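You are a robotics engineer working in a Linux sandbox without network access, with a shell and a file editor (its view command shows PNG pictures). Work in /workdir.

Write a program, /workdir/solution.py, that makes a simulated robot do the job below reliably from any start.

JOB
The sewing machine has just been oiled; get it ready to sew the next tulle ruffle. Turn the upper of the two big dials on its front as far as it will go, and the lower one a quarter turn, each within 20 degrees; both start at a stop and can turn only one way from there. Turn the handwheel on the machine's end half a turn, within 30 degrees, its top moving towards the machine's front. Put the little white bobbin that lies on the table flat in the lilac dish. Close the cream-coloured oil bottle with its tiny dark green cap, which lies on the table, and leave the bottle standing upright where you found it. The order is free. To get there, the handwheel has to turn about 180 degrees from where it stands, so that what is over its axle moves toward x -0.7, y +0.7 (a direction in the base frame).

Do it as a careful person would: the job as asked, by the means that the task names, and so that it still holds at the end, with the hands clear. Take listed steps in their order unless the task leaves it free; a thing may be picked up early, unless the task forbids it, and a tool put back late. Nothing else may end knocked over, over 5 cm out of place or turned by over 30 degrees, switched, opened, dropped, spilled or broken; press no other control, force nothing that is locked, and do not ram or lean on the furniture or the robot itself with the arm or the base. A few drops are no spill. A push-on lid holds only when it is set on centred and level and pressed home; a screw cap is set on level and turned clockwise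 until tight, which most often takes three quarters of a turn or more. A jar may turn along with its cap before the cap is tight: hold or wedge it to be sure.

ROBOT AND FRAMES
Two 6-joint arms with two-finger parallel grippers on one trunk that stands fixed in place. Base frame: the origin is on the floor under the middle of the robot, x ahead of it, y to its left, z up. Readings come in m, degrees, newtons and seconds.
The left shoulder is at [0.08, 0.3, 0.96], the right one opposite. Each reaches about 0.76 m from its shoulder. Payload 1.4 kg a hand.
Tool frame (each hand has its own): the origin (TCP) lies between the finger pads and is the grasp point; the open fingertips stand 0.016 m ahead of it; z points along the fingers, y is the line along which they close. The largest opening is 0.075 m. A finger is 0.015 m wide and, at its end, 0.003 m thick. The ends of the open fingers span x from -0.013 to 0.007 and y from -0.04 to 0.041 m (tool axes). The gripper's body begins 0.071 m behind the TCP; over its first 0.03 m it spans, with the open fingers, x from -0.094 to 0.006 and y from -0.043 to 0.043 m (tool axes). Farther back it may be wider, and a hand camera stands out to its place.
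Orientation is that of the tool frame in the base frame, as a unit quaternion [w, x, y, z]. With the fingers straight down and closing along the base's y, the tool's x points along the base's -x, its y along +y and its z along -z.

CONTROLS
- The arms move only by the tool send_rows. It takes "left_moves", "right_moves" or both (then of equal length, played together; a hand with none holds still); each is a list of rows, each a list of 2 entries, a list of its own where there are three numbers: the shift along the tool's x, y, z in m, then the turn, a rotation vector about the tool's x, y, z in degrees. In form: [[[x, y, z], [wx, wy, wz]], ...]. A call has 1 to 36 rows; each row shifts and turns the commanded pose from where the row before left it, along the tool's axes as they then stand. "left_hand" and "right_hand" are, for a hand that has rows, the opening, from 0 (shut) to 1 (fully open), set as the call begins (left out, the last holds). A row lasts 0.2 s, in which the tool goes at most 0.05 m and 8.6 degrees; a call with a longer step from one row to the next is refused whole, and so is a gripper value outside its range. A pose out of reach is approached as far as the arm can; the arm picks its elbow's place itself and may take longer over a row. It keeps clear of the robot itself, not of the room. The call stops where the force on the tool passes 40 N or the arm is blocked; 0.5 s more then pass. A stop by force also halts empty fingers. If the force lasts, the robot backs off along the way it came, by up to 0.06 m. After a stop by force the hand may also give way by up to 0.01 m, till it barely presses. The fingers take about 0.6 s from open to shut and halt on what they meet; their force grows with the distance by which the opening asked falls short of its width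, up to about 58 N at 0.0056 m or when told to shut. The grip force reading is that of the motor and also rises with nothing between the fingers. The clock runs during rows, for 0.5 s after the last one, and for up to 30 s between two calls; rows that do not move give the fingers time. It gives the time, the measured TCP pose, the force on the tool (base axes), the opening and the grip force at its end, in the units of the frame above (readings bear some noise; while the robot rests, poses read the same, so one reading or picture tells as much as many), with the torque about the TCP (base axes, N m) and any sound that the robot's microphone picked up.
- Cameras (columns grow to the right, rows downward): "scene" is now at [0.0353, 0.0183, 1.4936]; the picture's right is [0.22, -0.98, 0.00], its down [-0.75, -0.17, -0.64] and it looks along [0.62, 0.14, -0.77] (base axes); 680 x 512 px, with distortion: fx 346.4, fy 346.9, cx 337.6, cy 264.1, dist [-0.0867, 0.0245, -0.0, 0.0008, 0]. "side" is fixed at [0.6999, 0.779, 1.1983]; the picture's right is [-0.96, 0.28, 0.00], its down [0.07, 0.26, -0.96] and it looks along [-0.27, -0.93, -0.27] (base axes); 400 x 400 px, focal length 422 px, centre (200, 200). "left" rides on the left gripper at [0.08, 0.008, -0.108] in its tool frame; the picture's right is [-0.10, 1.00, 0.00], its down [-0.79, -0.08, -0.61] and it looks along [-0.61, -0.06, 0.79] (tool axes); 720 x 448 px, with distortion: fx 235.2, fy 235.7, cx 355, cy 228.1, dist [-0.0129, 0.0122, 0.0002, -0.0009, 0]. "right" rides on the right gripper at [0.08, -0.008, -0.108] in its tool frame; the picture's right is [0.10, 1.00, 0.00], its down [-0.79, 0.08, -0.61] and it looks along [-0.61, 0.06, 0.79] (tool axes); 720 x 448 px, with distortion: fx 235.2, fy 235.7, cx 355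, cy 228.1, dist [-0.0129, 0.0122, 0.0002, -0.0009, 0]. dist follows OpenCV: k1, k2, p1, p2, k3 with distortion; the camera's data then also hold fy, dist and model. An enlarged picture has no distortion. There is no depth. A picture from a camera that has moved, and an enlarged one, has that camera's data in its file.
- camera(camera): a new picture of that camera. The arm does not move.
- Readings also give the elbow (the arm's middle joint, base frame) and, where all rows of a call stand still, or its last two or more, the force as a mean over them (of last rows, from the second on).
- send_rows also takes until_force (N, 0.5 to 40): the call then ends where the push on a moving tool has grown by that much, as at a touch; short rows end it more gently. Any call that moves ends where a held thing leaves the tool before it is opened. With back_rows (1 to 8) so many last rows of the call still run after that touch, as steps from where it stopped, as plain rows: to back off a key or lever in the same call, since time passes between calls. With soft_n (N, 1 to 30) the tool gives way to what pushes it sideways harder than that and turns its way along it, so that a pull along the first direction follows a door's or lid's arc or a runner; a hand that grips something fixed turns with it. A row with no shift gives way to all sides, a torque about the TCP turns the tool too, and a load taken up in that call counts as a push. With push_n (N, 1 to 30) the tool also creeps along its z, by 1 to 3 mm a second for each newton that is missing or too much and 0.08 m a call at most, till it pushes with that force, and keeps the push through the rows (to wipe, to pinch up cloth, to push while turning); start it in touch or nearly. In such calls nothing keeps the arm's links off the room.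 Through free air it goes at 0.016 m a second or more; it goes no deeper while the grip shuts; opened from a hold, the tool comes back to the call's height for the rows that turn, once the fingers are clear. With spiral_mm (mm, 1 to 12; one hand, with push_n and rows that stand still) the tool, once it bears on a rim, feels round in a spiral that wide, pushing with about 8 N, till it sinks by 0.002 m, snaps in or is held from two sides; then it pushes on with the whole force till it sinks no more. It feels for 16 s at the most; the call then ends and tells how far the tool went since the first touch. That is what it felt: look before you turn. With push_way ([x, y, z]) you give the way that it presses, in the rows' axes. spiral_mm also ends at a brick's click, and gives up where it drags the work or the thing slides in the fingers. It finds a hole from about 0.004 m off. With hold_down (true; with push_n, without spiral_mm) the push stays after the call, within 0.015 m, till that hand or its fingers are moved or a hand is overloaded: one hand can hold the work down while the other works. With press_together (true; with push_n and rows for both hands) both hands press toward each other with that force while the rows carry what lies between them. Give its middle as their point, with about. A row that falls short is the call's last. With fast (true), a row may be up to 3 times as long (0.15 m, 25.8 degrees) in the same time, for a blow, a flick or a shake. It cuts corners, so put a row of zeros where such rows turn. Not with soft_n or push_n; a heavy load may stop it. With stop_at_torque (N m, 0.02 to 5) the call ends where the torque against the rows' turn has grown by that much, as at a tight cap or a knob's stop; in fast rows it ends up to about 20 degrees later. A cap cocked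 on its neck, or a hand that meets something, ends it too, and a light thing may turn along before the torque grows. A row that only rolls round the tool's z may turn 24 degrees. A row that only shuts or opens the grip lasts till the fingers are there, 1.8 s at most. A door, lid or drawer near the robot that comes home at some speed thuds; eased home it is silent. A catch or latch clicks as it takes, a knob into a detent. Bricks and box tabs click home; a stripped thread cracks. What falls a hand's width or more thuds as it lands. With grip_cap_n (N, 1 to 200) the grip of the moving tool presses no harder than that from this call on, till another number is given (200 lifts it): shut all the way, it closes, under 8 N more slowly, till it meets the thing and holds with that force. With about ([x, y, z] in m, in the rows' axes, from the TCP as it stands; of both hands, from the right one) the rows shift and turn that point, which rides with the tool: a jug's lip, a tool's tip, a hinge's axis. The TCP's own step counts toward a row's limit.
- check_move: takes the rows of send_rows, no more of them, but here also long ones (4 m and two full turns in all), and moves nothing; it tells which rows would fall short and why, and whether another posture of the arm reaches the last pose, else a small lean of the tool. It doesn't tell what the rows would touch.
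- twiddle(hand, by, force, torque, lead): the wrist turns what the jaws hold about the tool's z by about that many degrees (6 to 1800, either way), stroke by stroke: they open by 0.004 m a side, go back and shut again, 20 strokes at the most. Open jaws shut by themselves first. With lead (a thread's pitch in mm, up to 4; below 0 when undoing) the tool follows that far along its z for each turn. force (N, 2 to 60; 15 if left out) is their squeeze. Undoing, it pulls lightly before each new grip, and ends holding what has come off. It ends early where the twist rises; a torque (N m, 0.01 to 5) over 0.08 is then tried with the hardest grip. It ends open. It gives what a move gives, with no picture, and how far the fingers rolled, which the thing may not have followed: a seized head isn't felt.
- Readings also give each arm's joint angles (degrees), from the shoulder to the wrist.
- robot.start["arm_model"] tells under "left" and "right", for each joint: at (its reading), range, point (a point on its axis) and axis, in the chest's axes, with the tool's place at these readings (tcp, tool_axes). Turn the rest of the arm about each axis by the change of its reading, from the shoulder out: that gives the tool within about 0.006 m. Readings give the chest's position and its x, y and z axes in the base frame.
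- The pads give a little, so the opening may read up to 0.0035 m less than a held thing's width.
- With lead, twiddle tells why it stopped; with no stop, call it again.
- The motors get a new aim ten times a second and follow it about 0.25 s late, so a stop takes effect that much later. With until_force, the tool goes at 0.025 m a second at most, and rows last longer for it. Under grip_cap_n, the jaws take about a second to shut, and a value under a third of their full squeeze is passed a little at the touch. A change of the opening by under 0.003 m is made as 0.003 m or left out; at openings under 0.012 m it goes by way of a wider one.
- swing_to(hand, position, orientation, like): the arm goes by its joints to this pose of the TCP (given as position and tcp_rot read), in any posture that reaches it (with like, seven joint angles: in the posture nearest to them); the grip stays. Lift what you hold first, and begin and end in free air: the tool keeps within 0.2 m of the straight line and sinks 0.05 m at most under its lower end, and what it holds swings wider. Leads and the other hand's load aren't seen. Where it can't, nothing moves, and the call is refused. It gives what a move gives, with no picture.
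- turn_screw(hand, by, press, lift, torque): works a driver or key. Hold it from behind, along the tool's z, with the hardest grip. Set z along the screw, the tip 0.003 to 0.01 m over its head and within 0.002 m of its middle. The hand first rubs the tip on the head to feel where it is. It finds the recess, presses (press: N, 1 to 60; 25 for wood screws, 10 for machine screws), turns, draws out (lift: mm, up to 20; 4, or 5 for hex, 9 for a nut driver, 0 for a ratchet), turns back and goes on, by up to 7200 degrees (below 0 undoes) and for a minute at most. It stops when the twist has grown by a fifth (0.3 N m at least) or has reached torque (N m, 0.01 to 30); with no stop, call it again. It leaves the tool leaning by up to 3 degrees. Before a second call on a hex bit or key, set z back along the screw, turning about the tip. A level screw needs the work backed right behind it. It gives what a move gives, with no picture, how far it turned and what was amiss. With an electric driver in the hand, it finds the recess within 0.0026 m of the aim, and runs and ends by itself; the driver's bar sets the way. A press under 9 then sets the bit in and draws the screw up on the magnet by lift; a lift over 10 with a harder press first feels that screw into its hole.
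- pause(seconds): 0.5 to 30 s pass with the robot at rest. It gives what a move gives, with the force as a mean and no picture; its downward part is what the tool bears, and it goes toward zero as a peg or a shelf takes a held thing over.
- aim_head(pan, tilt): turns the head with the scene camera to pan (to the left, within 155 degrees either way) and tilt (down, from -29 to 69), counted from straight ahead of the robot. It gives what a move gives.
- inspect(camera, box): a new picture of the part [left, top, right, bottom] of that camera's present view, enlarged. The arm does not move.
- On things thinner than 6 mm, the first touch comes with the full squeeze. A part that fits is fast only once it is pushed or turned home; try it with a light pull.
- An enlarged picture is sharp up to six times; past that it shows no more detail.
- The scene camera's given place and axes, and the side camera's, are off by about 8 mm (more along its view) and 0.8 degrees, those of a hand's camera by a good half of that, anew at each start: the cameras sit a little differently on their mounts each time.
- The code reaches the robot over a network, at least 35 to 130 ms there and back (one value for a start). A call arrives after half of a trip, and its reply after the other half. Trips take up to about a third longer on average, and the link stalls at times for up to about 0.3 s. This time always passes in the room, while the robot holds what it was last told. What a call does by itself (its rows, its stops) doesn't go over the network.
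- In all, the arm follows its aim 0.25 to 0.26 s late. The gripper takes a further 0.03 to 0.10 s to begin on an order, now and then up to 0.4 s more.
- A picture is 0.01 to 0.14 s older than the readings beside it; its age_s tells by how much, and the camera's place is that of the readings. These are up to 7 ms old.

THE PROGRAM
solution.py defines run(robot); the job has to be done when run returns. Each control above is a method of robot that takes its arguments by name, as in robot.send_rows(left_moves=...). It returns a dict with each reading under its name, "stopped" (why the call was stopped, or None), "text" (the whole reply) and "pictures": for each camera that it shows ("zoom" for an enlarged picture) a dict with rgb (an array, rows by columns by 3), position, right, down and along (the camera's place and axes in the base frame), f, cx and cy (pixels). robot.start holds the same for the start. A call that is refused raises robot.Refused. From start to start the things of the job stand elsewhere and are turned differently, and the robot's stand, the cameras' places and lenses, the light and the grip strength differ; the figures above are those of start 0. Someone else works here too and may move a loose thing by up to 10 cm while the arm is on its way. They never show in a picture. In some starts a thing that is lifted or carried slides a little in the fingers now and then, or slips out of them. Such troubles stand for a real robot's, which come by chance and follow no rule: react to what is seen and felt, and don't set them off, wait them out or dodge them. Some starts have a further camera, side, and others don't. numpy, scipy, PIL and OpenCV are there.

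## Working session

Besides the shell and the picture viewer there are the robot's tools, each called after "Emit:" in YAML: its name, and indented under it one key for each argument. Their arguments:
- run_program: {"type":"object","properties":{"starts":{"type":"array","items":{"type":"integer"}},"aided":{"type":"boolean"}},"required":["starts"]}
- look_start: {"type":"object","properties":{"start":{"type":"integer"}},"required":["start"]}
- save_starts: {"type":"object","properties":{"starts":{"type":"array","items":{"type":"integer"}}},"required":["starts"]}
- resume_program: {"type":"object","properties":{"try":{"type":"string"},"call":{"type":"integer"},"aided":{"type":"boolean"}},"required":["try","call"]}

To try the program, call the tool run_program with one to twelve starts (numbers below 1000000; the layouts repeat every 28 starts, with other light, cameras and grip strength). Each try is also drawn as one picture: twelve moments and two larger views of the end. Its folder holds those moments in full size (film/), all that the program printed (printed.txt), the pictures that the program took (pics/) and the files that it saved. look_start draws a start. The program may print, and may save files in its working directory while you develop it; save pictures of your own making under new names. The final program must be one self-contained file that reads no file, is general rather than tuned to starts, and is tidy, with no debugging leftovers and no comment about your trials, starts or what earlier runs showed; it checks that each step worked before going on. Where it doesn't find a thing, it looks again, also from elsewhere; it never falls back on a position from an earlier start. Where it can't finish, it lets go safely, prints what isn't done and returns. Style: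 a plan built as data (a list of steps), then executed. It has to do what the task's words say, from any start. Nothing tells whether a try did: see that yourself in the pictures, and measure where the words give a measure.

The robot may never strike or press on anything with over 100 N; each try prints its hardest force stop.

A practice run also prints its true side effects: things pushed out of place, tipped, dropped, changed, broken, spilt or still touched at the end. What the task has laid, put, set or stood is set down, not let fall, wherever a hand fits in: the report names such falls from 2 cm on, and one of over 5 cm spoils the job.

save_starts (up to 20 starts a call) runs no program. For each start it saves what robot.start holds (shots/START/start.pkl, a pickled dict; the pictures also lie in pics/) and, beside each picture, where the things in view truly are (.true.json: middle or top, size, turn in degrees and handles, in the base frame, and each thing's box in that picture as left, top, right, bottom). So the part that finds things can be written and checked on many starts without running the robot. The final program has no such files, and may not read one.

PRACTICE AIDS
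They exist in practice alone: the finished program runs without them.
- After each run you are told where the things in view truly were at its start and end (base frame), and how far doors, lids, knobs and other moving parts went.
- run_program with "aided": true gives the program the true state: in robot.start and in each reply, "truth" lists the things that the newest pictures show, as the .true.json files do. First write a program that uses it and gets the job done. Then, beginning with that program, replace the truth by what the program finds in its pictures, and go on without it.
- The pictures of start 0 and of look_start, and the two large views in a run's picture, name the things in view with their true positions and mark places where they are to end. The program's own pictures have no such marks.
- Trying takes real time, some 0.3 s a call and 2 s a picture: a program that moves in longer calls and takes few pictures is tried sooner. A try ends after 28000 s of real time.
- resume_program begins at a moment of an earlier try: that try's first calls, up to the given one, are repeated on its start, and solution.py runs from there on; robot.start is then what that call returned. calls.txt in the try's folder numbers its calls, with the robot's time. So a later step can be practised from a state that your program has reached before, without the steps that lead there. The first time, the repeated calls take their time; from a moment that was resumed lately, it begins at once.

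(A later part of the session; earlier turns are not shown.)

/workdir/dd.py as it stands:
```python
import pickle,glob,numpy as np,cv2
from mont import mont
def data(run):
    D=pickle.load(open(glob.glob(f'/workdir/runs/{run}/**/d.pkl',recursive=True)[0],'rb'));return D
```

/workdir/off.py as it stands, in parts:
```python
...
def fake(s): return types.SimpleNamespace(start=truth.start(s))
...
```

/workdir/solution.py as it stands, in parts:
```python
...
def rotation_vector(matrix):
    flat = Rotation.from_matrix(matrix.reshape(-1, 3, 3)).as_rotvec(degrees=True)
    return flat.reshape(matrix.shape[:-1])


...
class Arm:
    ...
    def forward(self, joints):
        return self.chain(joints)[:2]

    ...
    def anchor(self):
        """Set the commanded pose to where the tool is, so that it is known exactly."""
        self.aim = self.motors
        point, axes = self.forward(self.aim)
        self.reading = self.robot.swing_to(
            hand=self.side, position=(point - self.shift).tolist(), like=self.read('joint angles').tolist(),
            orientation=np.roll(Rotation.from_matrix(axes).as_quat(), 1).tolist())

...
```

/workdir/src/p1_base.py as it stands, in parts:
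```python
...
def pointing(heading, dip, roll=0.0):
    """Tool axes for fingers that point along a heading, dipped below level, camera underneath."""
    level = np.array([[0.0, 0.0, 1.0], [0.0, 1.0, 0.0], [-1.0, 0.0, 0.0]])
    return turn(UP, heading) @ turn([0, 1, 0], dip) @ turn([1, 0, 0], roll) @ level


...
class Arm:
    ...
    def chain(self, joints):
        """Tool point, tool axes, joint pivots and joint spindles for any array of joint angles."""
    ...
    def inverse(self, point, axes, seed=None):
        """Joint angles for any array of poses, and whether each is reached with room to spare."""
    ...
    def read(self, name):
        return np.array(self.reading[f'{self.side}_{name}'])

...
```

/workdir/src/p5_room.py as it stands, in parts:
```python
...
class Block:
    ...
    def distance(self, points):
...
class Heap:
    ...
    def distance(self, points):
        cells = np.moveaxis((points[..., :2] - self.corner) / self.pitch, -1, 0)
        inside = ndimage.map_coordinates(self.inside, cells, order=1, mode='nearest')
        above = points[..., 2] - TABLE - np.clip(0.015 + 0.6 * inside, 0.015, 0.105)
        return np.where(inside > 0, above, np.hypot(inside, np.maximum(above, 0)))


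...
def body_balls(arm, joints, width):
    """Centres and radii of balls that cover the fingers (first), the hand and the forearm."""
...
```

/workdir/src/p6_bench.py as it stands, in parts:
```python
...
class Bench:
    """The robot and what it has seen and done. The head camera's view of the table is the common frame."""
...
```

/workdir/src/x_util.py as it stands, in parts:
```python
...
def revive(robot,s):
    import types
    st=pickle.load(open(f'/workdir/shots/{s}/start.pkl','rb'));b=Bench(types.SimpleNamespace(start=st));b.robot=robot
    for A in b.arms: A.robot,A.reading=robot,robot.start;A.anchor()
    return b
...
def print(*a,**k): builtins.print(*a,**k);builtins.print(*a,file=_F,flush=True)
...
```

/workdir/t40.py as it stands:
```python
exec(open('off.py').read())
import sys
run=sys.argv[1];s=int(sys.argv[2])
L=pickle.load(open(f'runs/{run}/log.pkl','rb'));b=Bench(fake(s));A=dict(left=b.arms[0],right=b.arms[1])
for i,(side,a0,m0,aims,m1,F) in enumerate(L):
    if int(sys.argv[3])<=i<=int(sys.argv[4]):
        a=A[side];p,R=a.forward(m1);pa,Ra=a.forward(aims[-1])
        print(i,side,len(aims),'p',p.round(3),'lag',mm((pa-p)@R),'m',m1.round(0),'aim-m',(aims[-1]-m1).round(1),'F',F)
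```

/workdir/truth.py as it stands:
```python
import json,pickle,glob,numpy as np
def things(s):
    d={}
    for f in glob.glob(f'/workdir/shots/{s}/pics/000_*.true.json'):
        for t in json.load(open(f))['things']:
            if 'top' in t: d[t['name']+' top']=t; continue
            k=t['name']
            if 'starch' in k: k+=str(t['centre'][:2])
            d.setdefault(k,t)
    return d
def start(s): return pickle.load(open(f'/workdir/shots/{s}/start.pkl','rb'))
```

Emit:
run_program:
  starts: [94,95,96,97,98]

```text
start 94: the program ran to its end; ended at 459 s after 284 calls; force stops 0; side effects: none; picture: runs/028_start94/film.png
truly, at the start (base frame, m): stitch length dial middle [0.666, 0.138, 0.971], turned to 0.0 degrees (shut 0.0, open 180.0); stitch pattern dial middle [0.664, 0.137, 0.873], turned to 0.0 degrees (shut 0.0, open 180.0); handwheel middle [0.663, 0.024, 0.964], turned to 0.0 degrees (shut 0.0, open 360.0); wound bobbin middle [0.315, 0.066, 0.756], turned 118.0 degrees; lilac dish top [0.416, 0.171, 0.754], turned -48.0 degrees; machine oil bottle middle [0.419, 0.016, 0.818], turned -145.0 degrees; lilac dish middle [0.416, 0.171, 0.761], turned -48.0 degrees; starch spray bottle middle [0.521, -0.136, 0.865], turned 173.0 degrees; gathered tulle ruffle middle [0.575, 0.373, 0.78], its own corners [[0.48, 0.344, 0.751], [0.609, 0.463, 0.786], [0.616, 0.47, 0.812], [0.499, 0.363, 0.816]], 44% lying open; starch spray trigger middle [0.524, -0.115, 0.94], turned to -0.0 degrees (shut 0.0, open 22.0); starch spray bottle middle [0.603, -0.134, 0.865], turned 177.0 degrees; starch spray trigger middle [0.604, -0.112, 0.94], turned to -0.0 degrees (shut 0.0, open 22.0); flowered saucer middle [0.533, 0.064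, 0.764], turned -135.0 degrees; oil bottle cap middle [0.559, -0.049, 0.757], turned -135.0 degrees; power switch middle [0.64, 0.063, 0.861], turned to 14.0 degrees (shut -14.0, open 14.0); bobbin winder middle [0.676, 0.085, 1.029], slid to 0.0 (shut 0.0, open 0.008)
truly, at the end (base frame, m): stitch length dial middle [0.666, 0.138, 0.971], turned to 179.5 degrees (shut 0.0, open 180.0); stitch pattern dial middle [0.664, 0.137, 0.873], turned to 89.9 degrees (shut 0.0, open 180.0); handwheel middle [0.663, 0.024, 0.964], turned to 176.5 degrees (shut 0.0, open 360.0); wound bobbin middle [0.412, 0.175, 0.76], turned -177.0 degrees; lilac dish top [0.416, 0.171, 0.754], turned -48.0 degrees; machine oil bottle middle [0.416, 0.014, 0.818], turned -146.0 degrees; starch spray trigger middle [0.524, -0.115, 0.94], turned to -0.0 degrees (shut 0.0, open 22.0); starch spray bottle middle [0.521, -0.136, 0.865], turned 173.0 degrees; starch spray trigger middle [0.604, -0.112, 0.94], turned to -0.0 degrees (shut 0.0, open 22.0); tulle roll middle [0.509, -0.707, 1.22], turned -135.0 degrees; starch spray bottle middle [0.603, -0.134, 0.865], turned 177.0 degrees; oil bottle cap middle [0.416, 0.014, 0.883], turned -83.0 degrees
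truly, parts that move: stitch length dial turns from 0 (shut) to 180 (open) degrees: 0 at the start, 0 to 179.5 on the way, 179.5 at the end; stitch pattern dial turns from 0 (shut) to 180 (open) degrees: 0 at the start, 0 to 90.2 on the way, 89.9 at the end; handwheel turns from 0 (shut) to 360 (open) degrees: 0 at the start, -0.2 to 176.5 on the way, 176.5 at the end; starch spray trigger turns from 0 (shut) to 22 (open) degrees: -0 at the start, -0 to -0 on the way, -0 at the end; starch spray trigger turns from 0 (shut) to 22 (open) degrees: -0 at the start, -0 to -0 on the way, -0 at the end; power switch turns from -14 (shut) to 14 (open) degrees: 14 at the start, 14 to 14 on the way, 14 at the end; bobbin winder slides from 0 (shut) to 8 (open) mm: 0 at the start, 0 to 0 on the way, 0 at the end; starch spray trigger turns from 0 (shut) to 22 (open) degrees: -0 at the start, -0 to -0 on the way, -0 at the end

start 95: the program ran to its end; ended at 498 s after 299 calls; force stops 0; side effects: none; picture: runs/028_start95/film.png
truly, at the start (base frame, m): stitch length dial middle [0.666, 0.138, 0.971], turned to 0.0 degrees (shut 0.0, open 180.0); stitch pattern dial middle [0.664, 0.137, 0.873], turned to 0.0 degrees (shut 0.0, open 180.0); handwheel middle [0.663, 0.024, 0.964], turned to 0.0 degrees (shut 0.0, open 360.0); wound bobbin middle [0.224, 0.121, 0.756], turned 103.0 degrees; lilac dish top [0.351, 0.238, 0.754], turned -33.0 degrees; machine oil bottle middle [0.445, -0.049, 0.818], turned 64.0 degrees; lilac dish middle [0.351, 0.238, 0.761], turned -33.0 degrees; starch spray bottle middle [0.521, -0.136, 0.865], turned 173.0 degrees; gathered tulle ruffle middle [0.575, 0.373, 0.78], its own corners [[0.48, 0.344, 0.751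], [0.609, 0.463, 0.786], [0.616, 0.47, 0.812], [0.499, 0.363, 0.816]], 44% lying open; starch spray trigger middle [0.524, -0.115, 0.94], turned to -0.0 degrees (shut 0.0, open 22.0); starch spray bottle middle [0.603, -0.134, 0.865], turned 177.0 degrees; starch spray trigger middle [0.604, -0.112, 0.94], turned to -0.0 degrees (shut 0.0, open 22.0); flowered saucer middle [0.533, 0.064, 0.764], turned -135.0 degrees; oil bottle cap middle [0.559, -0.049, 0.757], turned -135.0 degrees; power switch middle [0.64, 0.063, 0.861], turned to 14.0 degrees (shut -14.0, open 14.0); bobbin winder middle [0.676, 0.085, 1.029], slid to 0.0 (shut 0.0, open 0.008)
truly, at the end (base frame, m): stitch length dial middle [0.666, 0.138, 0.971], turned to 179.8 degrees (shut 0.0, open 180.0); stitch pattern dial middle [0.664, 0.137, 0.873], turned to 89.9 degrees (shut 0.0, open 180.0); handwheel middle [0.663, 0.024, 0.964], turned to 189.7 degrees (shut 0.0, open 360.0); wound bobbin middle [0.35, 0.24, 0.76], turned 139.0 degrees; lilac dish top [0.351, 0.238, 0.754], turned -33.0 degrees; machine oil bottle middle [0.442, -0.05, 0.818], turned 64.0 degrees; starch spray trigger middle [0.524, -0.115, 0.94], turned to -0.0 degrees (shut 0.0, open 22.0); starch spray trigger middle [0.604, -0.112, 0.94], turned to -0.0 degrees (shut 0.0, open 22.0); starch spray bottle middle [0.521, -0.136, 0.865], turned 173.0 degrees; oil bottle cap middle [0.442, -0.05, 0.883], turned -125.0 degrees; starch spray bottle middle [0.603, -0.134, 0.865], turned 177.0 degrees; tulle roll middle [0.509, -0.707, 1.22], turned -135.0 degrees
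truly, parts that move: stitch length dial turns from 0 (shut) to 180 (open) degrees: 0 at the start, 0 to 179.8 on the way, 179.8 at the end; stitch pattern dial turns from 0 (shut) to 180 (open) degrees: 0 at the start, 0 to 89.9 on the way, 89.9 at the end; handwheel turns from 0 (shut) to 360 (open) degrees: 0 at the start, -1 to 189.7 on the way, 189.7 at the end; starch spray trigger turns from 0 (shut) to 22 (open) degrees: -0 at the start, -0 to -0 on the way, -0 at the end; starch spray trigger turns from 0 (shut) to 22 (open) degrees: -0 at the start, -0 to -0 on the way, -0 at the end; power switch turns from -14 (shut) to 14 (open) degrees: 14 at the start, 14 to 14 on the way, 14 at the end; bobbin winder slides from 0 (shut) to 8 (open) mm: 0 at the start, 0 to 0 on the way, 0 at the end; starch spray trigger turns from 0 (shut) to 22 (open) degrees: -0 at the start, -0 to -0 on the way, -0 at the end

start 96: the program ran to its end; ended at 446 s after 281 calls; force stops 0; side effects: none; picture: runs/028_start96/film.png
truly, at the start (base frame, m): stitch length dial middle [0.631, 0.174, 0.971], turned to 0.0 degrees (shut 0.0, open 180.0); stitch pattern dial middle [0.628, 0.172, 0.873], turned to 0.0 degrees (shut 0.0, open 180.0); handwheel middle [0.628, 0.059, 0.964], turned to 0.0 degrees (shut 0.0, open 360.0); wound bobbin middle [0.356, 0.221, 0.756], turned -173.0 degrees; lilac dish top [0.281, 0.184, 0.754], turned 165.0 degrees; machine oil bottle middle [0.322, -0.039, 0.818], turned -53.0 degrees; gathered tulle ruffle middle [0.54, 0.408, 0.78], its own corners [[0.445, 0.379, 0.751], [0.574, 0.498, 0.786], [0.581, 0.505, 0.812], [0.464, 0.399, 0.816]], 44% lying open; starch spray bottle middle [0.486, -0.101,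 0.865], turned 173.0 degrees; lilac dish middle [0.281, 0.184, 0.761], turned 165.0 degrees; starch spray trigger middle [0.489, -0.079, 0.94], turned to -0.0 degrees (shut 0.0, open 22.0); sewing pin middle [0.499, 0.117, 0.757], turned 152.0 degrees; starch spray bottle middle [0.568, -0.099, 0.865], turned 177.0 degrees; flowered saucer middle [0.498, 0.1, 0.764], turned -135.0 degrees; sewing pin middle [0.497, 0.091, 0.757], turned -172.0 degrees; sewing pin middle [0.5, 0.083, 0.757], turned 5.0 degrees; starch spray trigger middle [0.569, -0.077, 0.94], turned to -0.0 degrees (shut 0.0, open 22.0)
truly, at the end (base frame, m): stitch length dial middle [0.631, 0.174, 0.971], turned to 179.8 degrees (shut 0.0, open 180.0); stitch pattern dial middle [0.628, 0.172, 0.873], turned to 89.9 degrees (shut 0.0, open 180.0); handwheel middle [0.628, 0.059, 0.964], turned to 183.4 degrees (shut 0.0, open 360.0); wound bobbin middle [0.278, 0.186, 0.76], turned 177.0 degrees; lilac dish top [0.281, 0.184, 0.754], turned 165.0 degrees; machine oil bottle middle [0.318, -0.038, 0.818], turned -52.0 degrees; starch spray trigger middle [0.489, -0.079, 0.94], turned to -0.0 degrees (shut 0.0, open 22.0); tulle roll middle [0.474, -0.672, 1.22], turned -135.0 degrees; starch spray trigger middle [0.569, -0.077, 0.94], turned to -0.0 degrees (shut 0.0, open 22.0); starch spray bottle middle [0.486, -0.101, 0.865], turned 173.0 degrees; starch spray bottle middle [0.568, -0.099, 0.865], turned 177.0 degrees; oil bottle cap middle [0.318, -0.038, 0.883], turned -156.0 degrees; tulle roll middle [0.417, -0.771, 1.22], turned -135.0 degrees; gathered tulle ruffle middle [0.54, 0.408, 0.78], its own corners [[0.444, 0.379, 0.751], [0.574, 0.498, 0.786], [0.581, 0.505, 0.812], [0.464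, 0.398, 0.816]], 44% lying open
truly, parts that move: stitch length dial turns from 0 (shut) to 180 (open) degrees: 0 at the start, 0 to 179.8 on the way, 179.8 at the end; stitch pattern dial turns from 0 (shut) to 180 (open) degrees: 0 at the start, 0 to 90.2 on the way, 89.9 at the end; handwheel turns from 0 (shut) to 360 (open) degrees: 0 at the start, -0.2 to 183.4 on the way, 183.4 at the end; starch spray trigger turns from 0 (shut) to 22 (open) degrees: -0 at the start, -0 to -0 on the way, -0 at the end; starch spray trigger turns from 0 (shut) to 22 (open) degrees: -0 at the start, -0 to -0 on the way, -0 at the end; power switch turns from -14 (shut) to 14 (open) degrees: 14 at the start, 14 to 14 on the way, 14 at the end; bobbin winder slides from 0 (shut) to 8 (open) mm: 0 at the start, 0 to 0 on the way, 0 at the end; winder shaft turns from 0 (shut) to 360 (open) degrees: -0 at the start, -0 to -0 on the way, 0 at the end

start 97: the program ran to its end; ended at 477 s after 307 calls; force stops 0; side effects: none; picture: runs/028_start97/film.png
truly, at the start (base frame, m): stitch length dial middle [0.666, 0.138, 0.971], turned to 0.0 degrees (shut 0.0, open 180.0); stitch pattern dial middle [0.664, 0.137, 0.873], turned to 0.0 degrees (shut 0.0, open 180.0); handwheel middle [0.663, 0.024, 0.964], turned to 0.0 degrees (shut 0.0, open 360.0); wound bobbin middle [0.366, 0.206, 0.756], turned 120.0 degrees; lilac dish top [0.264, 0.1, 0.754], turned -147.0 degrees; machine oil bottle middle [0.468, -0.027, 0.818], turned 130.0 degrees; starch spray bottle middle [0.521, -0.136, 0.865], turned 173.0 degrees; gathered tulle ruffle middle [0.575, 0.373, 0.78], its own corners [[0.48, 0.344, 0.751], [0.609, 0.463, 0.786], [0.616,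 0.47, 0.812], [0.499, 0.363, 0.816]], 44% lying open; starch spray trigger middle [0.524, -0.115, 0.94], turned to -0.0 degrees (shut 0.0, open 22.0); starch spray bottle middle [0.603, -0.134, 0.865], turned 177.0 degrees; lilac dish middle [0.264, 0.1, 0.761], turned -147.0 degrees; starch spray trigger middle [0.604, -0.112, 0.94], turned to -0.0 degrees (shut 0.0, open 22.0); flowered saucer middle [0.533, 0.064, 0.764], turned -135.0 degrees; oil bottle cap middle [0.559, -0.049, 0.757], turned -135.0 degrees; power switch middle [0.64, 0.063, 0.861], turned to 14.0 degrees (shut -14.0, open 14.0); bobbin winder middle [0.676, 0.085, 1.029], slid to 0.0 (shut 0.0, open 0.008)
truly, at the end (base frame, m): stitch length dial middle [0.666, 0.138, 0.971], turned to 179.8 degrees (shut 0.0, open 180.0); stitch pattern dial middle [0.664, 0.137, 0.873], turned to 89.9 degrees (shut 0.0, open 180.0); handwheel middle [0.663, 0.024, 0.964], turned to 182.5 degrees (shut 0.0, open 360.0); wound bobbin middle [0.262, 0.102, 0.76], turned 89.0 degrees; lilac dish top [0.264, 0.1, 0.754], turned -147.0 degrees; machine oil bottle middle [0.467, -0.027, 0.818], turned 130.0 degrees; starch spray trigger middle [0.524, -0.115, 0.94], turned to -0.0 degrees (shut 0.0, open 22.0); starch spray bottle middle [0.521, -0.136, 0.865], turned 173.0 degrees; starch spray trigger middle [0.604, -0.112, 0.94], turned to -0.0 degrees (shut 0.0, open 22.0); tulle roll middle [0.509, -0.707, 1.22], turned -135.0 degrees; starch spray bottle middle [0.603, -0.134, 0.865], turned 177.0 degrees; oil bottle cap middle [0.467, -0.027, 0.883], turned -35.0 degrees
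truly, parts that move: stitch length dial turns from 0 (shut) to 180 (open) degrees: 0 at the start, 0 to 179.8 on the way, 179.8 at the end; stitch pattern dial turns from 0 (shut) to 180 (open) degrees: 0 at the start, 0 to 89.9 on the way, 89.9 at the end; handwheel turns from 0 (shut) to 360 (open) degrees: 0 at the start, -0.3 to 182.5 on the way, 182.5 at the end; starch spray trigger turns from 0 (shut) to 22 (open) degrees: -0 at the start, -0 to -0 on the way, -0 at the end; starch spray trigger turns from 0 (shut) to 22 (open) degrees: -0 at the start, -0 to -0 on the way, -0 at the end; power switch turns from -14 (shut) to 14 (open) degrees: 14 at the start, 14 to 14 on the way, 14 at the end; bobbin winder slides from 0 (shut) to 8 (open) mm: 0 at the start, 0 to 0 on the way, 0 at the end; starch spray trigger turns from 0 (shut) to 22 (open) degrees: -0 at the start, -0 to -0 on the way, -0 at the end

start 98: the program ran to its end; ended at 771 s after 535 calls; force stops 0; side effects: none; picture: runs/028_start98/film.png
truly, at the start (base frame, m): stitch length dial middle [0.631, 0.244, 0.971], turned to 0.0 degrees (shut 0.0, open 180.0); stitch pattern dial middle [0.628, 0.243, 0.873], turned to 0.0 degrees (shut 0.0, open 180.0); handwheel middle [0.628, 0.13, 0.964], turned to 0.0 degrees (shut 0.0, open 360.0); wound bobbin middle [0.214, 0.16, 0.756], turned -63.0 degrees; lilac dish top [0.286, 0.334, 0.754], turned -16.0 degrees; machine oil bottle middle [0.391, 0.059, 0.818], turned 109.0 degrees; lilac dish middle [0.286, 0.334, 0.761], turned -16.0 degrees; flowered saucer middle [0.498, 0.17, 0.764], turned -135.0 degrees; power switch middle [0.604, 0.169, 0.861], turned to 14.0 degrees (shut -14.0, open 14.0);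 gathered tulle ruffle middle [0.54, 0.479, 0.78], its own corners [[0.445, 0.45, 0.751], [0.574, 0.569, 0.786], [0.581, 0.576, 0.812], [0.464, 0.469, 0.816]], 44% lying open; starch spray bottle middle [0.486, -0.03, 0.865], turned 173.0 degrees; oil bottle cap middle [0.523, 0.057, 0.757], turned -135.0 degrees; bobbin winder middle [0.64, 0.191, 1.029], slid to 0.0 (shut 0.0, open 0.008); starch spray trigger middle [0.489, -0.009, 0.94], turned to -0.0 degrees (shut 0.0, open 22.0); winder shaft middle [0.649, 0.182, 1.03], turned to -0.0 degrees (shut 0.0, open 360.0); starch spray bottle middle [0.568, -0.028, 0.865], turned 177.0 degrees
truly, at the end (base frame, m): stitch length dial middle [0.631, 0.244, 0.971], turned to 179.6 degrees (shut 0.0, open 180.0); stitch pattern dial middle [0.628, 0.243, 0.873], turned to 90.2 degrees (shut 0.0, open 180.0); handwheel middle [0.628, 0.13, 0.964], turned to 183.8 degrees (shut 0.0, open 360.0); wound bobbin middle [0.214, 0.16, 0.756], turned -63.0 degrees; lilac dish top [0.286, 0.334, 0.754], turned -16.0 degrees; machine oil bottle middle [0.386, 0.057, 0.818], turned 109.0 degrees; tulle roll middle [0.474, -0.601, 1.22], turned -135.0 degrees; tulle roll middle [0.417, -0.7, 1.22], turned -135.0 degrees; starch spray trigger middle [0.489, -0.009, 0.94], turned to -0.0 degrees (shut 0.0, open 22.0); gathered tulle ruffle middle [0.539, 0.479, 0.779], its own corners [[0.443, 0.449, 0.751], [0.574, 0.569, 0.786], [0.58, 0.576, 0.811], [0.463, 0.469, 0.816]], 44% lying open; lilac dish middle [0.286, 0.334, 0.761], turned -16.0 degrees; starch spray bottle middle [0.486, -0.03, 0.865], turned 173.0 degrees; starch spray trigger middle [0.569, -0.006, 0.94], turned to -0.0 degrees (shut 0.0, open 22.0); starch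 spray bottle middle [0.568, -0.028, 0.865], turned 177.0 degrees
truly, parts that move: stitch length dial turns from 0 (shut) to 180 (open) degrees: 0 at the start, 0 to 179.6 on the way, 179.6 at the end; stitch pattern dial turns from 0 (shut) to 180 (open) degrees: 0 at the start, 0 to 90.8 on the way, 90.2 at the end; handwheel turns from 0 (shut) to 360 (open) degrees: 0 at the start, 0 to 183.8 on the way, 183.8 at the end; power switch turns from -14 (shut) to 14 (open) degrees: 14 at the start, 14 to 14 on the way, 14 at the end; bobbin winder slides from 0 (shut) to 8 (open) mm: 0 at the start, 0 to 0 on the way, 0 at the end; starch spray trigger turns from 0 (shut) to 22 (open) degrees: -0 at the start, -0 to -0 on the way, -0 at the end; winder shaft turns from 0 (shut) to 360 (open) degrees: -0 at the start, -0 to -0 on the way, 0 at the end; speed slider slides from 22 (shut) to 44 (open) mm: 22 at the start, 22 to 22 on the way, 22 at the end
lay the bobbin in the dish: the fingers do not get around the bobbin
lay the bobbin in the dish: the fingers do not get around the bobbin
lay the bobbin in the dish: the fingers do not get around the bobbin
lay the bobbin in the dish: the fingers do not get around the bobbin
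lay the bobbin in the dish: the fingers do not get around the bobbin
lay the bobbin in the dish: the fingers do not get around the bobbin
Not done: lay the bobbin in the dish.
```

```bash
cd /workdir && grep -A6 "carry bobbin" runs/028_start98/log.txt | cut -c1-140 | head -16; python t40.py 028_start98 14 0 400 | awk '$6<0.25 && $2=="left"' | grep -n "p \[0.2[012]" | cut -c1-160 | sed 's/  */ /g' | sed -n 1,20p; python -c "
exec(open('off.py').read())
b=Bench(fake(14));print(b.arms[0].limits)"
```

```text
carry bobbin left 90 0.027 [-0.342   0.9397 -0.    ] [0.   0.   0.07]
  fit bobbin [-1.7  6.6  6. ] 0.914 20_bobbin
  fit bobbin [ 0.8  0.5 -0.4] 0.909 21_bobbin
 low [ 7.8 -9.7 11.4]
 settled [ -4.4   6.  -11.3] [-0.9  0.4  1.3]
lay the bobbin in the dish: the fingers do not get around the bobbin
machine [0.8729 0.7826 0.9649]
--
carry bobbin left 90 0.027 [-0.342   0.9397 -0.    ] [0.   0.   0.07]
  fit bobbin [-1.3  6.5  6. ] 0.903 31_bobbin
  fit bobbin [ 0.5  0.8 -0.3] 0.897 32_bobbin
 low [ 8.8 -9.9 10.7]
 settled [-8.9  9.3 -7.9] [-1.   0.5  1.2]
lay the bobbin in the dish: the fingers do not get around the bobbin
machine [0.9237 0.7826 0.8947]
--
41:92 left 22 p [0.208 0.154 0.831] lag [-0.8 -0.4 -0.2] m [ 48. 5. 136. 38. 89. -20.] aim-m [ 0.3 0.4 -0.5 0.4 0.1 -0.2] F [-1.7 2. 0.6]
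42:93 left 7 p [0.206 0.158 0.801] lag [ 4.9 0. 13.5] m [ 47. 9. 140. 30. 89. -21.] aim-m [-0.5 2.4 1.6 -3.3 -0.3 -0.8] F [-0.1 0.4 1.6]
43:94 left 3 p [0.206 0.158 0.801] lag [14.5 -3. 12.1] m [ 47. 9. 140. 30. 89. -21.] aim-m [-0.8 1.9 2.2 -1.8 -0.4 -0.9] F [-1. 0.5 1.8]
44:95 left 3 p [0.206 0.158 0.801] lag [14.7 -3.4 11.7] m [ 47. 9. 140. 30. 89. -21.] aim-m [-0.8 1.9 2.2 -1.6 -0.5 -0.9] F [-1.3 -1. 1.4]
45:96 left 3 p [0.206 0.158 0.801] lag [14.5 -3.4 12.2] m [ 47. 9. 140. 30. 89. -21.] aim-m [-0.8 2. 2.2 -1.8 -0.6 -0.9] F [-0.6 -1.2 1.6]
46:97 left 3 p [0.206 0.158 0.8 ] lag [14. -3.7 11.3] m [ 47. 9. 140. 30. 89. -21.] aim-m [-0.8 1.9 2. -1.6 -0.6 -0.5] F [-1.4 -0.6 1.7]
47:98 left 3 p [0.206 0.158 0.8 ] lag [14.4 -4. 12.2] m [ 47. 9. 140. 30. 89. -21.] aim-m [-0.8 2. 2.2 -1.8 -0.6 -0.5] F [-0.1 -0.1 2.3]
48:99 left 3 p [0.206 0.159 0.799] lag [13.5 -4. 11.4] m [ 47. 9. 140. 30. 88. -21.] aim-m [-0.7 1.7 2.2 -1.8 -0.6 -0.5] F [-0.7 0.7 0.1]
49:100 left 3 p [0.206 0.159 0.799] lag [14.6 -4.1 12. ] m [ 47. 9. 140. 30. 88. -21.] aim-m [-0.8 2. 2.2 -1.7 -0.6 -0.5] F [-0.7 -0.4 1.8]
50:101 left 3 p [0.206 0.159 0.799] lag [14.3 -4.2 12.2] m [ 47. 9. 140. 30. 88. -21.] aim-m [-0.8 2. 2.2 -1.8 -0.7 -0.5] F [-0.3 -0.9 1.7]
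51:102 left 11 p [0.215 0.151 0.781] lag [16.1 -3.7 13. ] m [ 47. 14. 140. 24. 89. -21.] aim-m [-0.5 2.1 2.6 -2.6 0.1 -0.3] F [-0.6 -0.4 2.1]
52:103 left 3 p [0.215 0.151 0.781] lag [16.1 -3.7 11.5] m [ 47. 14. 140. 24. 89. -21.] aim-m [-0.8 2. 2.2 -1.8 -0.3 -0.3] F [-0.8 -0.5 0.7]
53:104 left 3 p [0.214 0.152 0.781] lag [14.2 -3.4 11.6] m [ 47. 14. 140. 24. 89. -21.] aim-m [-0.7 1.9 2.2 -2.2 -0.3 -0.3] F [-1. 1.2 1.1]
54:105 left 3 p [0.213 0.153 0.781] lag [15. -4. 11.6] m [ 47. 14. 140. 24. 89. -21.] aim-m [-0.7 1.9 2.2 -2. -0.4 -0.4] F [-0.7 0.7 0.8]
55:106 left 3 p [0.213 0.153 0.781] lag [15.7 -4.5 11.6] m [ 47. 14. 140. 24. 89. -21.] aim-m [-0.8 2. 2.2 -1.8 -0.6 -0.4] F [ 0.2 -0.2 0.8]
56:107 left 3 p [0.213 0.153 0.781] lag [15.4 -5. 11.7] m [ 47. 14. 140. 24. 89. -21.] aim-m [-0.8 2. 2.2 -1.8 -0.8 -0.4] F [-0.3 -0.7 0.4]
57:108 left 3 p [0.212 0.154 0.781] lag [14.6 -4.6 11.7] m [ 47. 14. 140. 24. 88. -22.] aim-m [-0.5 2. 2.2 -2. -0.4 0.1] F [-0.5 1.9 2.7]
58:109 left 3 p [0.211 0.154 0.781] lag [14.9 -3.8 11.8] m [ 47. 14. 140. 25. 88. -21.] aim-m [-0.7 2. 2.2 -2.1 -0.4 -0.3] F [-0.7 1.3 1.5]
59:110 left 3 p [0.212 0.155 0.781] lag [15.7 -4.3 11.6] m [ 47. 14. 140. 25. 88. -21.] aim-m [-0.7 2. 2.2 -1.8 -0.4 -0.3] F [-0.9 0.4 1.3]
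60:111 left 8 p [0.219 0.145 0.861] lag [10. -1.9 7.3] m [ 47. 2. 130. 45. 88. -21.] aim-m [-0.6 -0.1 2.3 -1.2 -0.3 -0.3] F [ 0.3 0.2 -2.8]
[[-148.  173.]
 [ -88.  118.]
 [   2.  175.]
 [ -88.   88.]
 [   2.  178.]
 [-118.  118.]]
```

```bash
cd /workdir && cat > /tmp/probe.py <<'E'

def run(robot):
    b=Bench(robot);A=b.arms[0];A.anchor()
    p0,R0=A.forward(A.aim)
    def chk(j):
        p,R=A.forward(j)
        r=robot.check_move(left_moves=[[((p-p0)@R0).tolist(),rotation_vector(R0.T@R).tolist()]])
        return r
    r=chk(np.array([47,14,143,22,89,-21.]));print(list(r.keys()));print(r['text'])
    r=chk(np.array([47,14,130,22,89,-21.]));print(r['text'])
    ok=r['text']
    for j6 in(-21,60,110):
      for j1,j2 in((47,14),(0,14)):
        for j4 in(0,20,40,60):
            print(j1,j2,'j6',j6,'j4',j4,''.join('.' if 'short' not in chk(np.array([j1,j2,j3,j4,89,j6]))['text'].replace('no row falls short','').replace('none would fall short','') else 'x' for j3 in range(125,156,3)))
E
sh mk.sh /tmp/probe.py; cat mk.sh; tail -3 solution.py | cut -c1-80
```

```text
cd /workdir; cat src/p[1-9]*.py src/x_util.py $1 > solution.py; python -m py_compile solution.py
      for j1,j2 in((47,14),(0,14)):
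        for j4 in(0,20,40,60):
            print(j1,j2,'j6',j6,'j4',j4,''.join('.' if 'short' not in chk(np.arr
```

Emit:
resume_program:
  try: "028_start98"
  call: 0

```text
refused: call: 1 to 535 in that try
```

Emit:
resume_program:
  try: "028_start98"
  call: 1

```text
start 98: the program crashed; ended at 1 s after 0 calls; force stops 0; side effects: none; picture: runs/029_start98/film.png
truly, at the start (base frame, m): stitch length dial middle [0.631, 0.244, 0.971], turned to 0.0 degrees (shut 0.0, open 180.0); stitch pattern dial middle [0.628, 0.243, 0.873], turned to 0.0 degrees (shut 0.0, open 180.0); handwheel middle [0.628, 0.13, 0.964], turned to 0.0 degrees (shut 0.0, open 360.0); wound bobbin middle [0.214, 0.16, 0.756], turned -63.0 degrees; lilac dish top [0.286, 0.334, 0.754], turned -16.0 degrees; machine oil bottle middle [0.391, 0.059, 0.818], turned 109.0 degrees; lilac dish middle [0.286, 0.334, 0.761], turned -16.0 degrees; flowered saucer middle [0.498, 0.17, 0.764], turned -135.0 degrees; power switch middle [0.604, 0.169, 0.861], turned to 14.0 degrees (shut -14.0, open 14.0); gathered tulle ruffle middle [0.54, 0.479, 0.78], its own corners [[0.445, 0.45, 0.751], [0.574, 0.569, 0.786], [0.581, 0.576, 0.812], [0.464, 0.469, 0.816]], 44% lying open; starch spray bottle middle [0.486, -0.03, 0.865], turned 173.0 degrees; oil bottle cap middle [0.523, 0.057, 0.757], turned -135.0 degrees; bobbin winder middle [0.64, 0.191, 1.029], slid to 0.0 (shut 0.0, open 0.008); starch spray trigger middle [0.489, -0.009, 0.94], turned to -0.0 degrees (shut 0.0, open 22.0); winder shaft middle [0.649, 0.182, 1.03], turned to -0.0 degrees (shut 0.0, open 360.0); starch spray bottle middle [0.568, -0.028, 0.865], turned 177.0 degrees
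truly, at the end (base frame, m): stitch length dial middle [0.631, 0.244, 0.971], turned to 0.0 degrees (shut 0.0, open 180.0); stitch pattern dial middle [0.628, 0.243, 0.873], turned to 0.0 degrees (shut 0.0, open 180.0); handwheel middle [0.628, 0.13, 0.964], turned to 0.0 degrees (shut 0.0, open 360.0); wound bobbin middle [0.214, 0.16, 0.756], turned -63.0 degrees; lilac dish top [0.286, 0.334, 0.754], turned -16.0 degrees; machine oil bottle middle [0.391, 0.059, 0.818], turned 109.0 degrees; lilac dish middle [0.286, 0.334, 0.761], turned -16.0 degrees; flowered saucer middle [0.498, 0.17, 0.764], turned -135.0 degrees; power switch middle [0.604, 0.169, 0.861], turned to 14.0 degrees (shut -14.0, open 14.0); gathered tulle ruffle middle [0.54, 0.479, 0.78], its own corners [[0.445, 0.45, 0.751], [0.574, 0.569, 0.786], [0.581, 0.576, 0.812], [0.464, 0.469, 0.816]], 44% lying open; starch spray bottle middle [0.486, -0.03, 0.865], turned 173.0 degrees; oil bottle cap middle [0.523, 0.057, 0.757], turned -135.0 degrees; bobbin winder middle [0.64, 0.191, 1.029], slid to 0.0 (shut 0.0, open 0.008); starch spray trigger middle [0.489, -0.009, 0.94], turned to -0.0 degrees (shut 0.0, open 22.0); winder shaft middle [0.649, 0.182, 1.03], turned to -0.0 degrees (shut 0.0, open 360.0); starch spray bottle middle [0.568, -0.028, 0.865], turned 177.0 degrees
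truly, parts that move: stitch length dial turns from 0 (shut) to 180 (open) degrees: 0 at the start, 0 to 0 on the way, 0 at the end; stitch pattern dial turns from 0 (shut) to 180 (open) degrees: 0 at the start, 0 to 0 on the way, 0 at the end; handwheel turns from 0 (shut) to 360 (open) degrees: 0 at the start, 0 to 0 on the way, 0 at the end; power switch turns from -14 (shut) to 14 (open) degrees: 14 at the start, 14 to 14 on the way, 14 at the end; bobbin winder slides from 0 (shut) to 8 (open) mm: 0 at the start, 0 to 0 on the way, 0 at the end; starch spray trigger turns from 0 (shut) to 22 (open) degrees: -0 at the start, -0 to -0 on the way, -0 at the end; winder shaft turns from 0 (shut) to 360 (open) degrees: -0 at the start, -0 to -0 on the way, -0 at the end
Traceback (most recent call last):
  File "solution.py", line 1704, in run
    b=Bench(robot);A=b.arms[0];A.anchor()
  File "solution.py", line 1036, in __init__
    self.arms = [Arm(robot, side) for side in PARKED]
                 ~~~^^^^^^^^^^^^^
  File "solution.py", line 225, in __init__
    camera = View.of(robot.start['pictures'][side])
                     ~~~~~~~~~~~~~~~~~~~~~~~^^^^^^
KeyError: 'left'
```

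```bash
cd /workdir && sed -i 's/b=Bench(robot);A=b.arms\[0\];A.anchor()/b=revive(robot,14);A=b.arms[0]/' /tmp/probe.py && sh mk.sh /tmp/probe.py
```

```text
(no output)
```

Emit:
resume_program:
  try: "028_start98"
  call: 1

```text
start 98: the program ran to its end; ended at 30 s after 268 calls; force stops 0; side effects: none; picture: runs/030_start98/film.png
truly, at the start (base frame, m): stitch length dial middle [0.631, 0.244, 0.971], turned to 0.0 degrees (shut 0.0, open 180.0); stitch pattern dial middle [0.628, 0.243, 0.873], turned to 0.0 degrees (shut 0.0, open 180.0); handwheel middle [0.628, 0.13, 0.964], turned to 0.0 degrees (shut 0.0, open 360.0); wound bobbin middle [0.214, 0.16, 0.756], turned -63.0 degrees; lilac dish top [0.286, 0.334, 0.754], turned -16.0 degrees; machine oil bottle middle [0.391, 0.059, 0.818], turned 109.0 degrees; lilac dish middle [0.286, 0.334, 0.761], turned -16.0 degrees; flowered saucer middle [0.498, 0.17, 0.764], turned -135.0 degrees; power switch middle [0.604, 0.169, 0.861], turned to 14.0 degrees (shut -14.0, open 14.0); gathered tulle ruffle middle [0.54, 0.479, 0.78], its own corners [[0.445, 0.45, 0.751], [0.574, 0.569, 0.786], [0.581, 0.576, 0.812], [0.464, 0.469, 0.816]], 44% lying open; starch spray bottle middle [0.486, -0.03, 0.865], turned 173.0 degrees; oil bottle cap middle [0.523, 0.057, 0.757], turned -135.0 degrees; bobbin winder middle [0.64, 0.191, 1.029], slid to 0.0 (shut 0.0, open 0.008); starch spray trigger middle [0.489, -0.009, 0.94], turned to -0.0 degrees (shut 0.0, open 22.0); winder shaft middle [0.649, 0.182, 1.03], turned to -0.0 degrees (shut 0.0, open 360.0); starch spray bottle middle [0.568, -0.028, 0.865], turned 177.0 degrees
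truly, at the end (base frame, m): stitch length dial middle [0.631, 0.244, 0.971], turned to 0.0 degrees (shut 0.0, open 180.0); stitch pattern dial middle [0.628, 0.243, 0.873], turned to 0.0 degrees (shut 0.0, open 180.0); handwheel middle [0.628, 0.13, 0.964], turned to 0.0 degrees (shut 0.0, open 360.0); wound bobbin middle [0.214, 0.16, 0.756], turned -63.0 degrees; lilac dish top [0.286, 0.334, 0.754], turned -16.0 degrees; machine oil bottle middle [0.391, 0.059, 0.818], turned 109.0 degrees; lilac dish middle [0.286, 0.334, 0.761], turned -16.0 degrees; flowered saucer middle [0.498, 0.17, 0.764], turned -135.0 degrees; power switch middle [0.604, 0.169, 0.861], turned to 14.0 degrees (shut -14.0, open 14.0); gathered tulle ruffle middle [0.54, 0.479, 0.78], its own corners [[0.445, 0.45, 0.751], [0.574, 0.569, 0.786], [0.581, 0.576, 0.812], [0.464, 0.469, 0.816]], 44% lying open; starch spray bottle middle [0.486, -0.03, 0.865], turned 173.0 degrees; oil bottle cap middle [0.523, 0.057, 0.757], turned -135.0 degrees; bobbin winder middle [0.64, 0.191, 1.029], slid to 0.0 (shut 0.0, open 0.008); starch spray trigger middle [0.489, -0.009, 0.94], turned to -0.0 degrees (shut 0.0, open 22.0); winder shaft middle [0.649, 0.182, 1.03], turned to -0.0 degrees (shut 0.0, open 360.0); starch spray bottle middle [0.568, -0.028, 0.865], turned 177.0 degrees
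truly, parts that move: stitch length dial turns from 0 (shut) to 180 (open) degrees: 0 at the start, 0 to 0 on the way, 0 at the end; stitch pattern dial turns from 0 (shut) to 180 (open) degrees: 0 at the start, 0 to 0 on the way, 0 at the end; handwheel turns from 0 (shut) to 360 (open) degrees: 0 at the start, 0 to 0 on the way, 0 at the end; power switch turns from -14 (shut) to 14 (open) degrees: 14 at the start, 14 to 14 on the way, 14 at the end; bobbin winder slides from 0 (shut) to 8 (open) mm: 0 at the start, 0 to 0 on the way, 0 at the end; starch spray trigger turns from 0 (shut) to 22 (open) degrees: -0 at the start, -0 to -0 on the way, -0 at the end; winder shaft turns from 0 (shut) to 360 (open) degrees: -0 at the start, -0 to -0 on the way, -0 at the end
['stopped', 'text', 'left hand would fall short', 'pictures']
left hand would fall short: row 1 (row 1: the arm would meet the robot's body; short by 0.025 m and 6.0 degrees; no clear posture reaches the last pose from here; it does with the tool turned by [-11.0, 28.0, -1.0] degrees about the base axes)
every row is in reach
47 14 j6 -21 j4 0 .........xx
47 14 j6 -21 j4 20 .....xxxxxx
47 14 j6 -21 j4 40 ..xxxxxxxxx
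47 14 j6 -21 j4 60 xxxxxxxxxxx
0 14 j6 -21 j4 0 .........xx
0 14 j6 -21 j4 20 ..........x
0 14 j6 -21 j4 40 .......xxxx
0 14 j6 -21 j4 60 ...xxxxxxxx
47 14 j6 60 j4 0 .......xxxx
47 14 j6 60 j4 20 .......xxxx
47 14 j6 60 j4 40 ...xxxxxxxx
47 14 j6 60 j4 60 xxxxxxxxxxx
0 14 j6 60 j4 0 ...........
0 14 j6 60 j4 20 ..........x
0 14 j6 60 j4 40 .......xxxx
0 14 j6 60 j4 60 ...xxxxxxxx
47 14 j6 110 j4 0 ........xxx
47 14 j6 110 j4 20 .....xxxxxx
47 14 j6 110 j4 40 ..xxxxxxxxx
47 14 j6 110 j4 60 xxxxxxxxxxx
0 14 j6 110 j4 0 ...........
0 14 j6 110 j4 20 ..........x
0 14 j6 110 j4 40 .......xxxx
0 14 j6 110 j4 60 ....xxxxxxx
```

```bash
cd /workdir && cat runs/030*/log.txt | cut -c1-420
```

```text
['stopped', 'text', 'left hand would fall short', 'pictures']
left hand would fall short: row 1 (row 1: the arm would meet the robot's body; short by 0.025 m and 6.0 degrees; no clear posture reaches the last pose from here; it does with the tool turned by [-11.0, 28.0, -1.0] degrees about the base axes)
every row is in reach
47 14 j6 -21 j4 0 .........xx
47 14 j6 -21 j4 20 .....xxxxxx
47 14 j6 -21 j4 40 ..xxxxxxxxx
47 14 j6 -21 j4 60 xxxxxxxxxxx
0 14 j6 -21 j4 0 .........xx
0 14 j6 -21 j4 20 ..........x
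0 14 j6 -21 j4 40 .......xxxx
0 14 j6 -21 j4 60 ...xxxxxxxx
47 14 j6 60 j4 0 .......xxxx
47 14 j6 60 j4 20 .......xxxx
47 14 j6 60 j4 40 ...xxxxxxxx
47 14 j6 60 j4 60 xxxxxxxxxxx
0 14 j6 60 j4 0 ...........
0 14 j6 60 j4 20 ..........x
0 14 j6 60 j4 40 .......xxxx
0 14 j6 60 j4 60 ...xxxxxxxx
47 14 j6 110 j4 0 ........xxx
47 14 j6 110 j4 20 .....xxxxxx
47 14 j6 110 j4 40 ..xxxxxxxxx
47 14 j6 110 j4 60 xxxxxxxxxxx
0 14 j6 110 j4 0 ...........
0 14 j6 110 j4 20 ..........x
0 14 j6 110 j4 40 .......xxxx
0 14 j6 110 j4 60 ....xxxxxxx
```

```bash
cd /workdir && python - <<'E'
exec(open('off.py').read())
b=Bench(fake(14));A=b.arms[0]
rows="""47 -21 0 9
47 -21 20 5
47 -21 40 2
0 -21 0 9
0 -21 20 10
0 -21 40 7
0 -21 60 3
47 60 0 7
47 60 20 7
47 60 40 3
0 60 20 10
0 60 40 7
47 110 0 8
47 110 20 5
47 110 40 2
0 110 60 4"""
for r in rows.split('\n'):
    j1,j6,j4,k=map(float,r.split());j=np.array([j1,14,125+3*k-1.5,j4,89,j6])
    p,R,pv,sp=A.chain(j);c,rad=body_balls(A,j,.075)
    g=b.room.blocks['stand'][0].distance(c)-rad
    print(j,'tcp',p.round(3),'j4',pv[3].round(3),'j5',pv[4].round(3),'cam',(p+R@A.mount.position).round(3),'gap',g.min().round(3),g.argmin())
print(A.pivots)
E
```

```text
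[ 47.   14.  150.5   0.   89.  -21. ] tcp [0.227 0.139 0.753] j4 [0.201 0.149 0.996] j5 [0.241 0.106 0.935] cam [0.188 0.236 0.838] gap 0.035 16
[ 47.   14.  138.5  20.   89.  -21. ] tcp [0.234 0.133 0.783] j4 [0.231 0.117 1.027] j5 [0.264 0.081 0.958] cam [0.202 0.22  0.881] gap 0.046 16
[ 47.   14.  129.5  40.   89.  -21. ] tcp [0.221 0.146 0.817] j4 [0.249 0.097 1.055] j5 [0.273 0.071 0.979] cam [0.203 0.219 0.93 ] gap 0.042 16
[  0.   14.  150.5   0.   89.  -21. ] tcp [0.292 0.313 0.753] j4 [0.267 0.3   0.996] j5 [0.325 0.3   0.935] cam [0.194 0.35  0.838] gap 0.039 36
[  0.   14.  153.5  20.   89.  -21. ] tcp [0.183 0.313 0.757] j4 [0.255 0.3   0.99 ] j5 [0.285 0.3   0.911] cam [0.126 0.35  0.873] gap -0.007 36
[  0.   14.  144.5  40.   89.  -21. ] tcp [0.174 0.313 0.795] j4 [0.289 0.3   1.01 ] j5 [0.303 0.3   0.927] cam [0.14  0.35  0.921] gap 0.026 0
[  0.   14.  132.5  60.   89.  -21. ] tcp [0.185 0.313 0.848] j4 [0.329 0.3   1.045] j5 [0.331 0.3   0.961] cam [0.169 0.35  0.977] gap 0.036 0
[ 47.   14.  144.5   0.   89.   60. ] tcp [0.232 0.055 0.779] j4 [0.216 0.132 1.01 ] j5 [0.26  0.085 0.956] cam [0.129 0.072 0.865] gap -0.018 36
[ 47.   14.  144.5  20.   89.   60. ] tcp [0.176 0.116 0.77 ] j4 [0.216 0.132 1.01 ] j5 [0.245 0.102 0.937] cam [0.096 0.108 0.879] gap -0.002 36
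[ 47.   14.  132.5  40.   89.   60. ] tcp [0.18  0.111 0.809] j4 [0.243 0.103 1.045] j5 [0.265 0.081 0.967] cam [0.111 0.092 0.924] gap 0.039 1
[  0.   14.  153.5  20.   89.   60. ] tcp [0.202 0.259 0.755] j4 [0.255 0.3   0.99 ] j5 [0.285 0.3   0.911] cam [0.171 0.195 0.87 ] gap 0.024 36
[  0.   14.  144.5  40.   89.   60. ] tcp [0.192 0.259 0.79 ] j4 [0.289 0.3   1.01 ] j5 [0.303 0.3   0.927] cam [0.184 0.195 0.909] gap 0.024 1
[ 47.   14.  147.5   0.   89.  110. ] tcp [0.238 0.044 0.78 ] j4 [0.209 0.14  1.003] j5 [0.251 0.096 0.945] cam [0.173 0.004 0.892] gap 0.032 36
[ 47.   14.  138.5  20.   89.  110. ] tcp [0.23  0.053 0.791] j4 [0.231 0.117 1.027] j5 [0.264 0.081 0.958] cam [ 0.179 -0.003  0.903] gap 0.045 17
[ 47.   14.  129.5  40.   89.  110. ] tcp [0.217 0.066 0.815] j4 [0.249 0.097 1.055] j5 [0.273 0.071 0.979] cam [ 0.181 -0.005  0.924] gap 0.04 17
[  0.   14.  135.5  60.   89.  110. ] tcp [0.215 0.256 0.82 ] j4 [0.32  0.3   1.035] j5 [0.318 0.3   0.952] cam [0.287 0.18  0.905] gap 0.047 1
[[0.0599 0.3    0.9191]
 [0.0799 0.2999 0.96  ]
 [0.1986 0.2995 1.1958]
 [0.441  0.2986 1.1261]
 [0.4808 0.2985 1.0522]
 [0.4414 0.2988 1.0168]]
```

```bash
cd /workdir && cat > /tmp/probe.py <<'E'

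def run(robot):
    b=revive(robot,14);rng=np.random.default_rng(0);out=[]
    for A in b.arms:
        p0,R0=A.forward(A.aim);n=0
        while n<350:
            p=rng.uniform([.15,-.15,.76],[.33,.42,.95]);R=pointing(rng.uniform(-120,120),rng.choice([45,55,70,80,90,100,110]))
            j,ok=A.inverse(p,R)
            c,rad=body_balls(A,j,.034);g=b.room.blocks['stand'][0].distance(c)-rad
            if not ok or not 0<g.min()<.09: continue
            r=robot.check_move(**{A.side+'_moves':[[((p-p0)@R0).tolist(),rotation_vector(R0.T@R).tolist()]]});n+=1
            out.append((A.side,j,r['text']))
    pickle.dump(out,open('probe.pkl','wb'))
E
sh mk.sh /tmp/probe.py
```

```text
(no output)
```

Emit:
resume_program:
  try: "028_start98"
  call: 1

```text
start 98: the program ran to its end; ended at 92 s after 702 calls; force stops 0; side effects: none; picture: runs/031_start98/film.png
truly, at the start (base frame, m): stitch length dial middle [0.631, 0.244, 0.971], turned to 0.0 degrees (shut 0.0, open 180.0); stitch pattern dial middle [0.628, 0.243, 0.873], turned to 0.0 degrees (shut 0.0, open 180.0); handwheel middle [0.628, 0.13, 0.964], turned to 0.0 degrees (shut 0.0, open 360.0); wound bobbin middle [0.214, 0.16, 0.756], turned -63.0 degrees; lilac dish top [0.286, 0.334, 0.754], turned -16.0 degrees; machine oil bottle middle [0.391, 0.059, 0.818], turned 109.0 degrees; lilac dish middle [0.286, 0.334, 0.761], turned -16.0 degrees; flowered saucer middle [0.498, 0.17, 0.764], turned -135.0 degrees; power switch middle [0.604, 0.169, 0.861], turned to 14.0 degrees (shut -14.0, open 14.0); gathered tulle ruffle middle [0.54, 0.479, 0.78], its own corners [[0.445, 0.45, 0.751], [0.574, 0.569, 0.786], [0.581, 0.576, 0.812], [0.464, 0.469, 0.816]], 44% lying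 open; starch spray bottle middle [0.486, -0.03, 0.865], turned 173.0 degrees; oil bottle cap middle [0.523, 0.057, 0.757], turned -135.0 degrees; bobbin winder middle [0.64, 0.191, 1.029], slid to 0.0 (shut 0.0, open 0.008); starch spray trigger middle [0.489, -0.009, 0.94], turned to -0.0 degrees (shut 0.0, open 22.0); winder shaft middle [0.649, 0.182, 1.03], turned to -0.0 degrees (shut 0.0, open 360.0); starch spray bottle middle [0.568, -0.028, 0.865], turned 177.0 degrees
truly, at the end (base frame, m): stitch length dial middle [0.631, 0.244, 0.971], turned to 0.0 degrees (shut 0.0, open 180.0); stitch pattern dial middle [0.628, 0.243, 0.873], turned to 0.0 degrees (shut 0.0, open 180.0); handwheel middle [0.628, 0.13, 0.964], turned to 0.0 degrees (shut 0.0, open 360.0); wound bobbin middle [0.214, 0.16, 0.756], turned -63.0 degrees; lilac dish top [0.286, 0.334, 0.754], turned -16.0 degrees; machine oil bottle middle [0.391, 0.059, 0.818], turned 109.0 degrees; lilac dish middle [0.286, 0.334, 0.761], turned -16.0 degrees; flowered saucer middle [0.498, 0.17, 0.764], turned -135.0 degrees; power switch middle [0.604, 0.169, 0.861], turned to 14.0 degrees (shut -14.0, open 14.0); gathered tulle ruffle middle [0.54, 0.479, 0.78], its own corners [[0.445, 0.45, 0.751], [0.574, 0.569, 0.786], [0.581, 0.576, 0.812], [0.464, 0.469, 0.816]], 44% lying open; starch spray bottle middle [0.486, -0.03, 0.865], turned 173.0 degrees; oil bottle cap middle [0.523, 0.057, 0.757], turned -135.0 degrees; bobbin winder middle [0.64, 0.191, 1.029], slid to 0.0 (shut 0.0, open 0.008); starch spray trigger middle [0.489, -0.009, 0.94], turned to -0.0 degrees (shut 0.0, open 22.0); winder shaft middle [0.649, 0.182, 1.03], turned to -0.0 degrees (shut 0.0, open 360.0); starch spray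 bottle middle [0.568, -0.028, 0.865], turned 177.0 degrees
truly, parts that move: stitch length dial turns from 0 (shut) to 180 (open) degrees: 0 at the start, 0 to 0 on the way, 0 at the end; stitch pattern dial turns from 0 (shut) to 180 (open) degrees: 0 at the start, 0 to 0 on the way, 0 at the end; handwheel turns from 0 (shut) to 360 (open) degrees: 0 at the start, 0 to 0 on the way, 0 at the end; power switch turns from -14 (shut) to 14 (open) degrees: 14 at the start, 14 to 14 on the way, 14 at the end; bobbin winder slides from 0 (shut) to 8 (open) mm: 0 at the start, 0 to 0 on the way, 0 at the end; starch spray trigger turns from 0 (shut) to 22 (open) degrees: -0 at the start, -0 to -0 on the way, -0 at the end; winder shaft turns from 0 (shut) to 360 (open) degrees: -0 at the start, -0 to -0 on the way, -0 at the end
```

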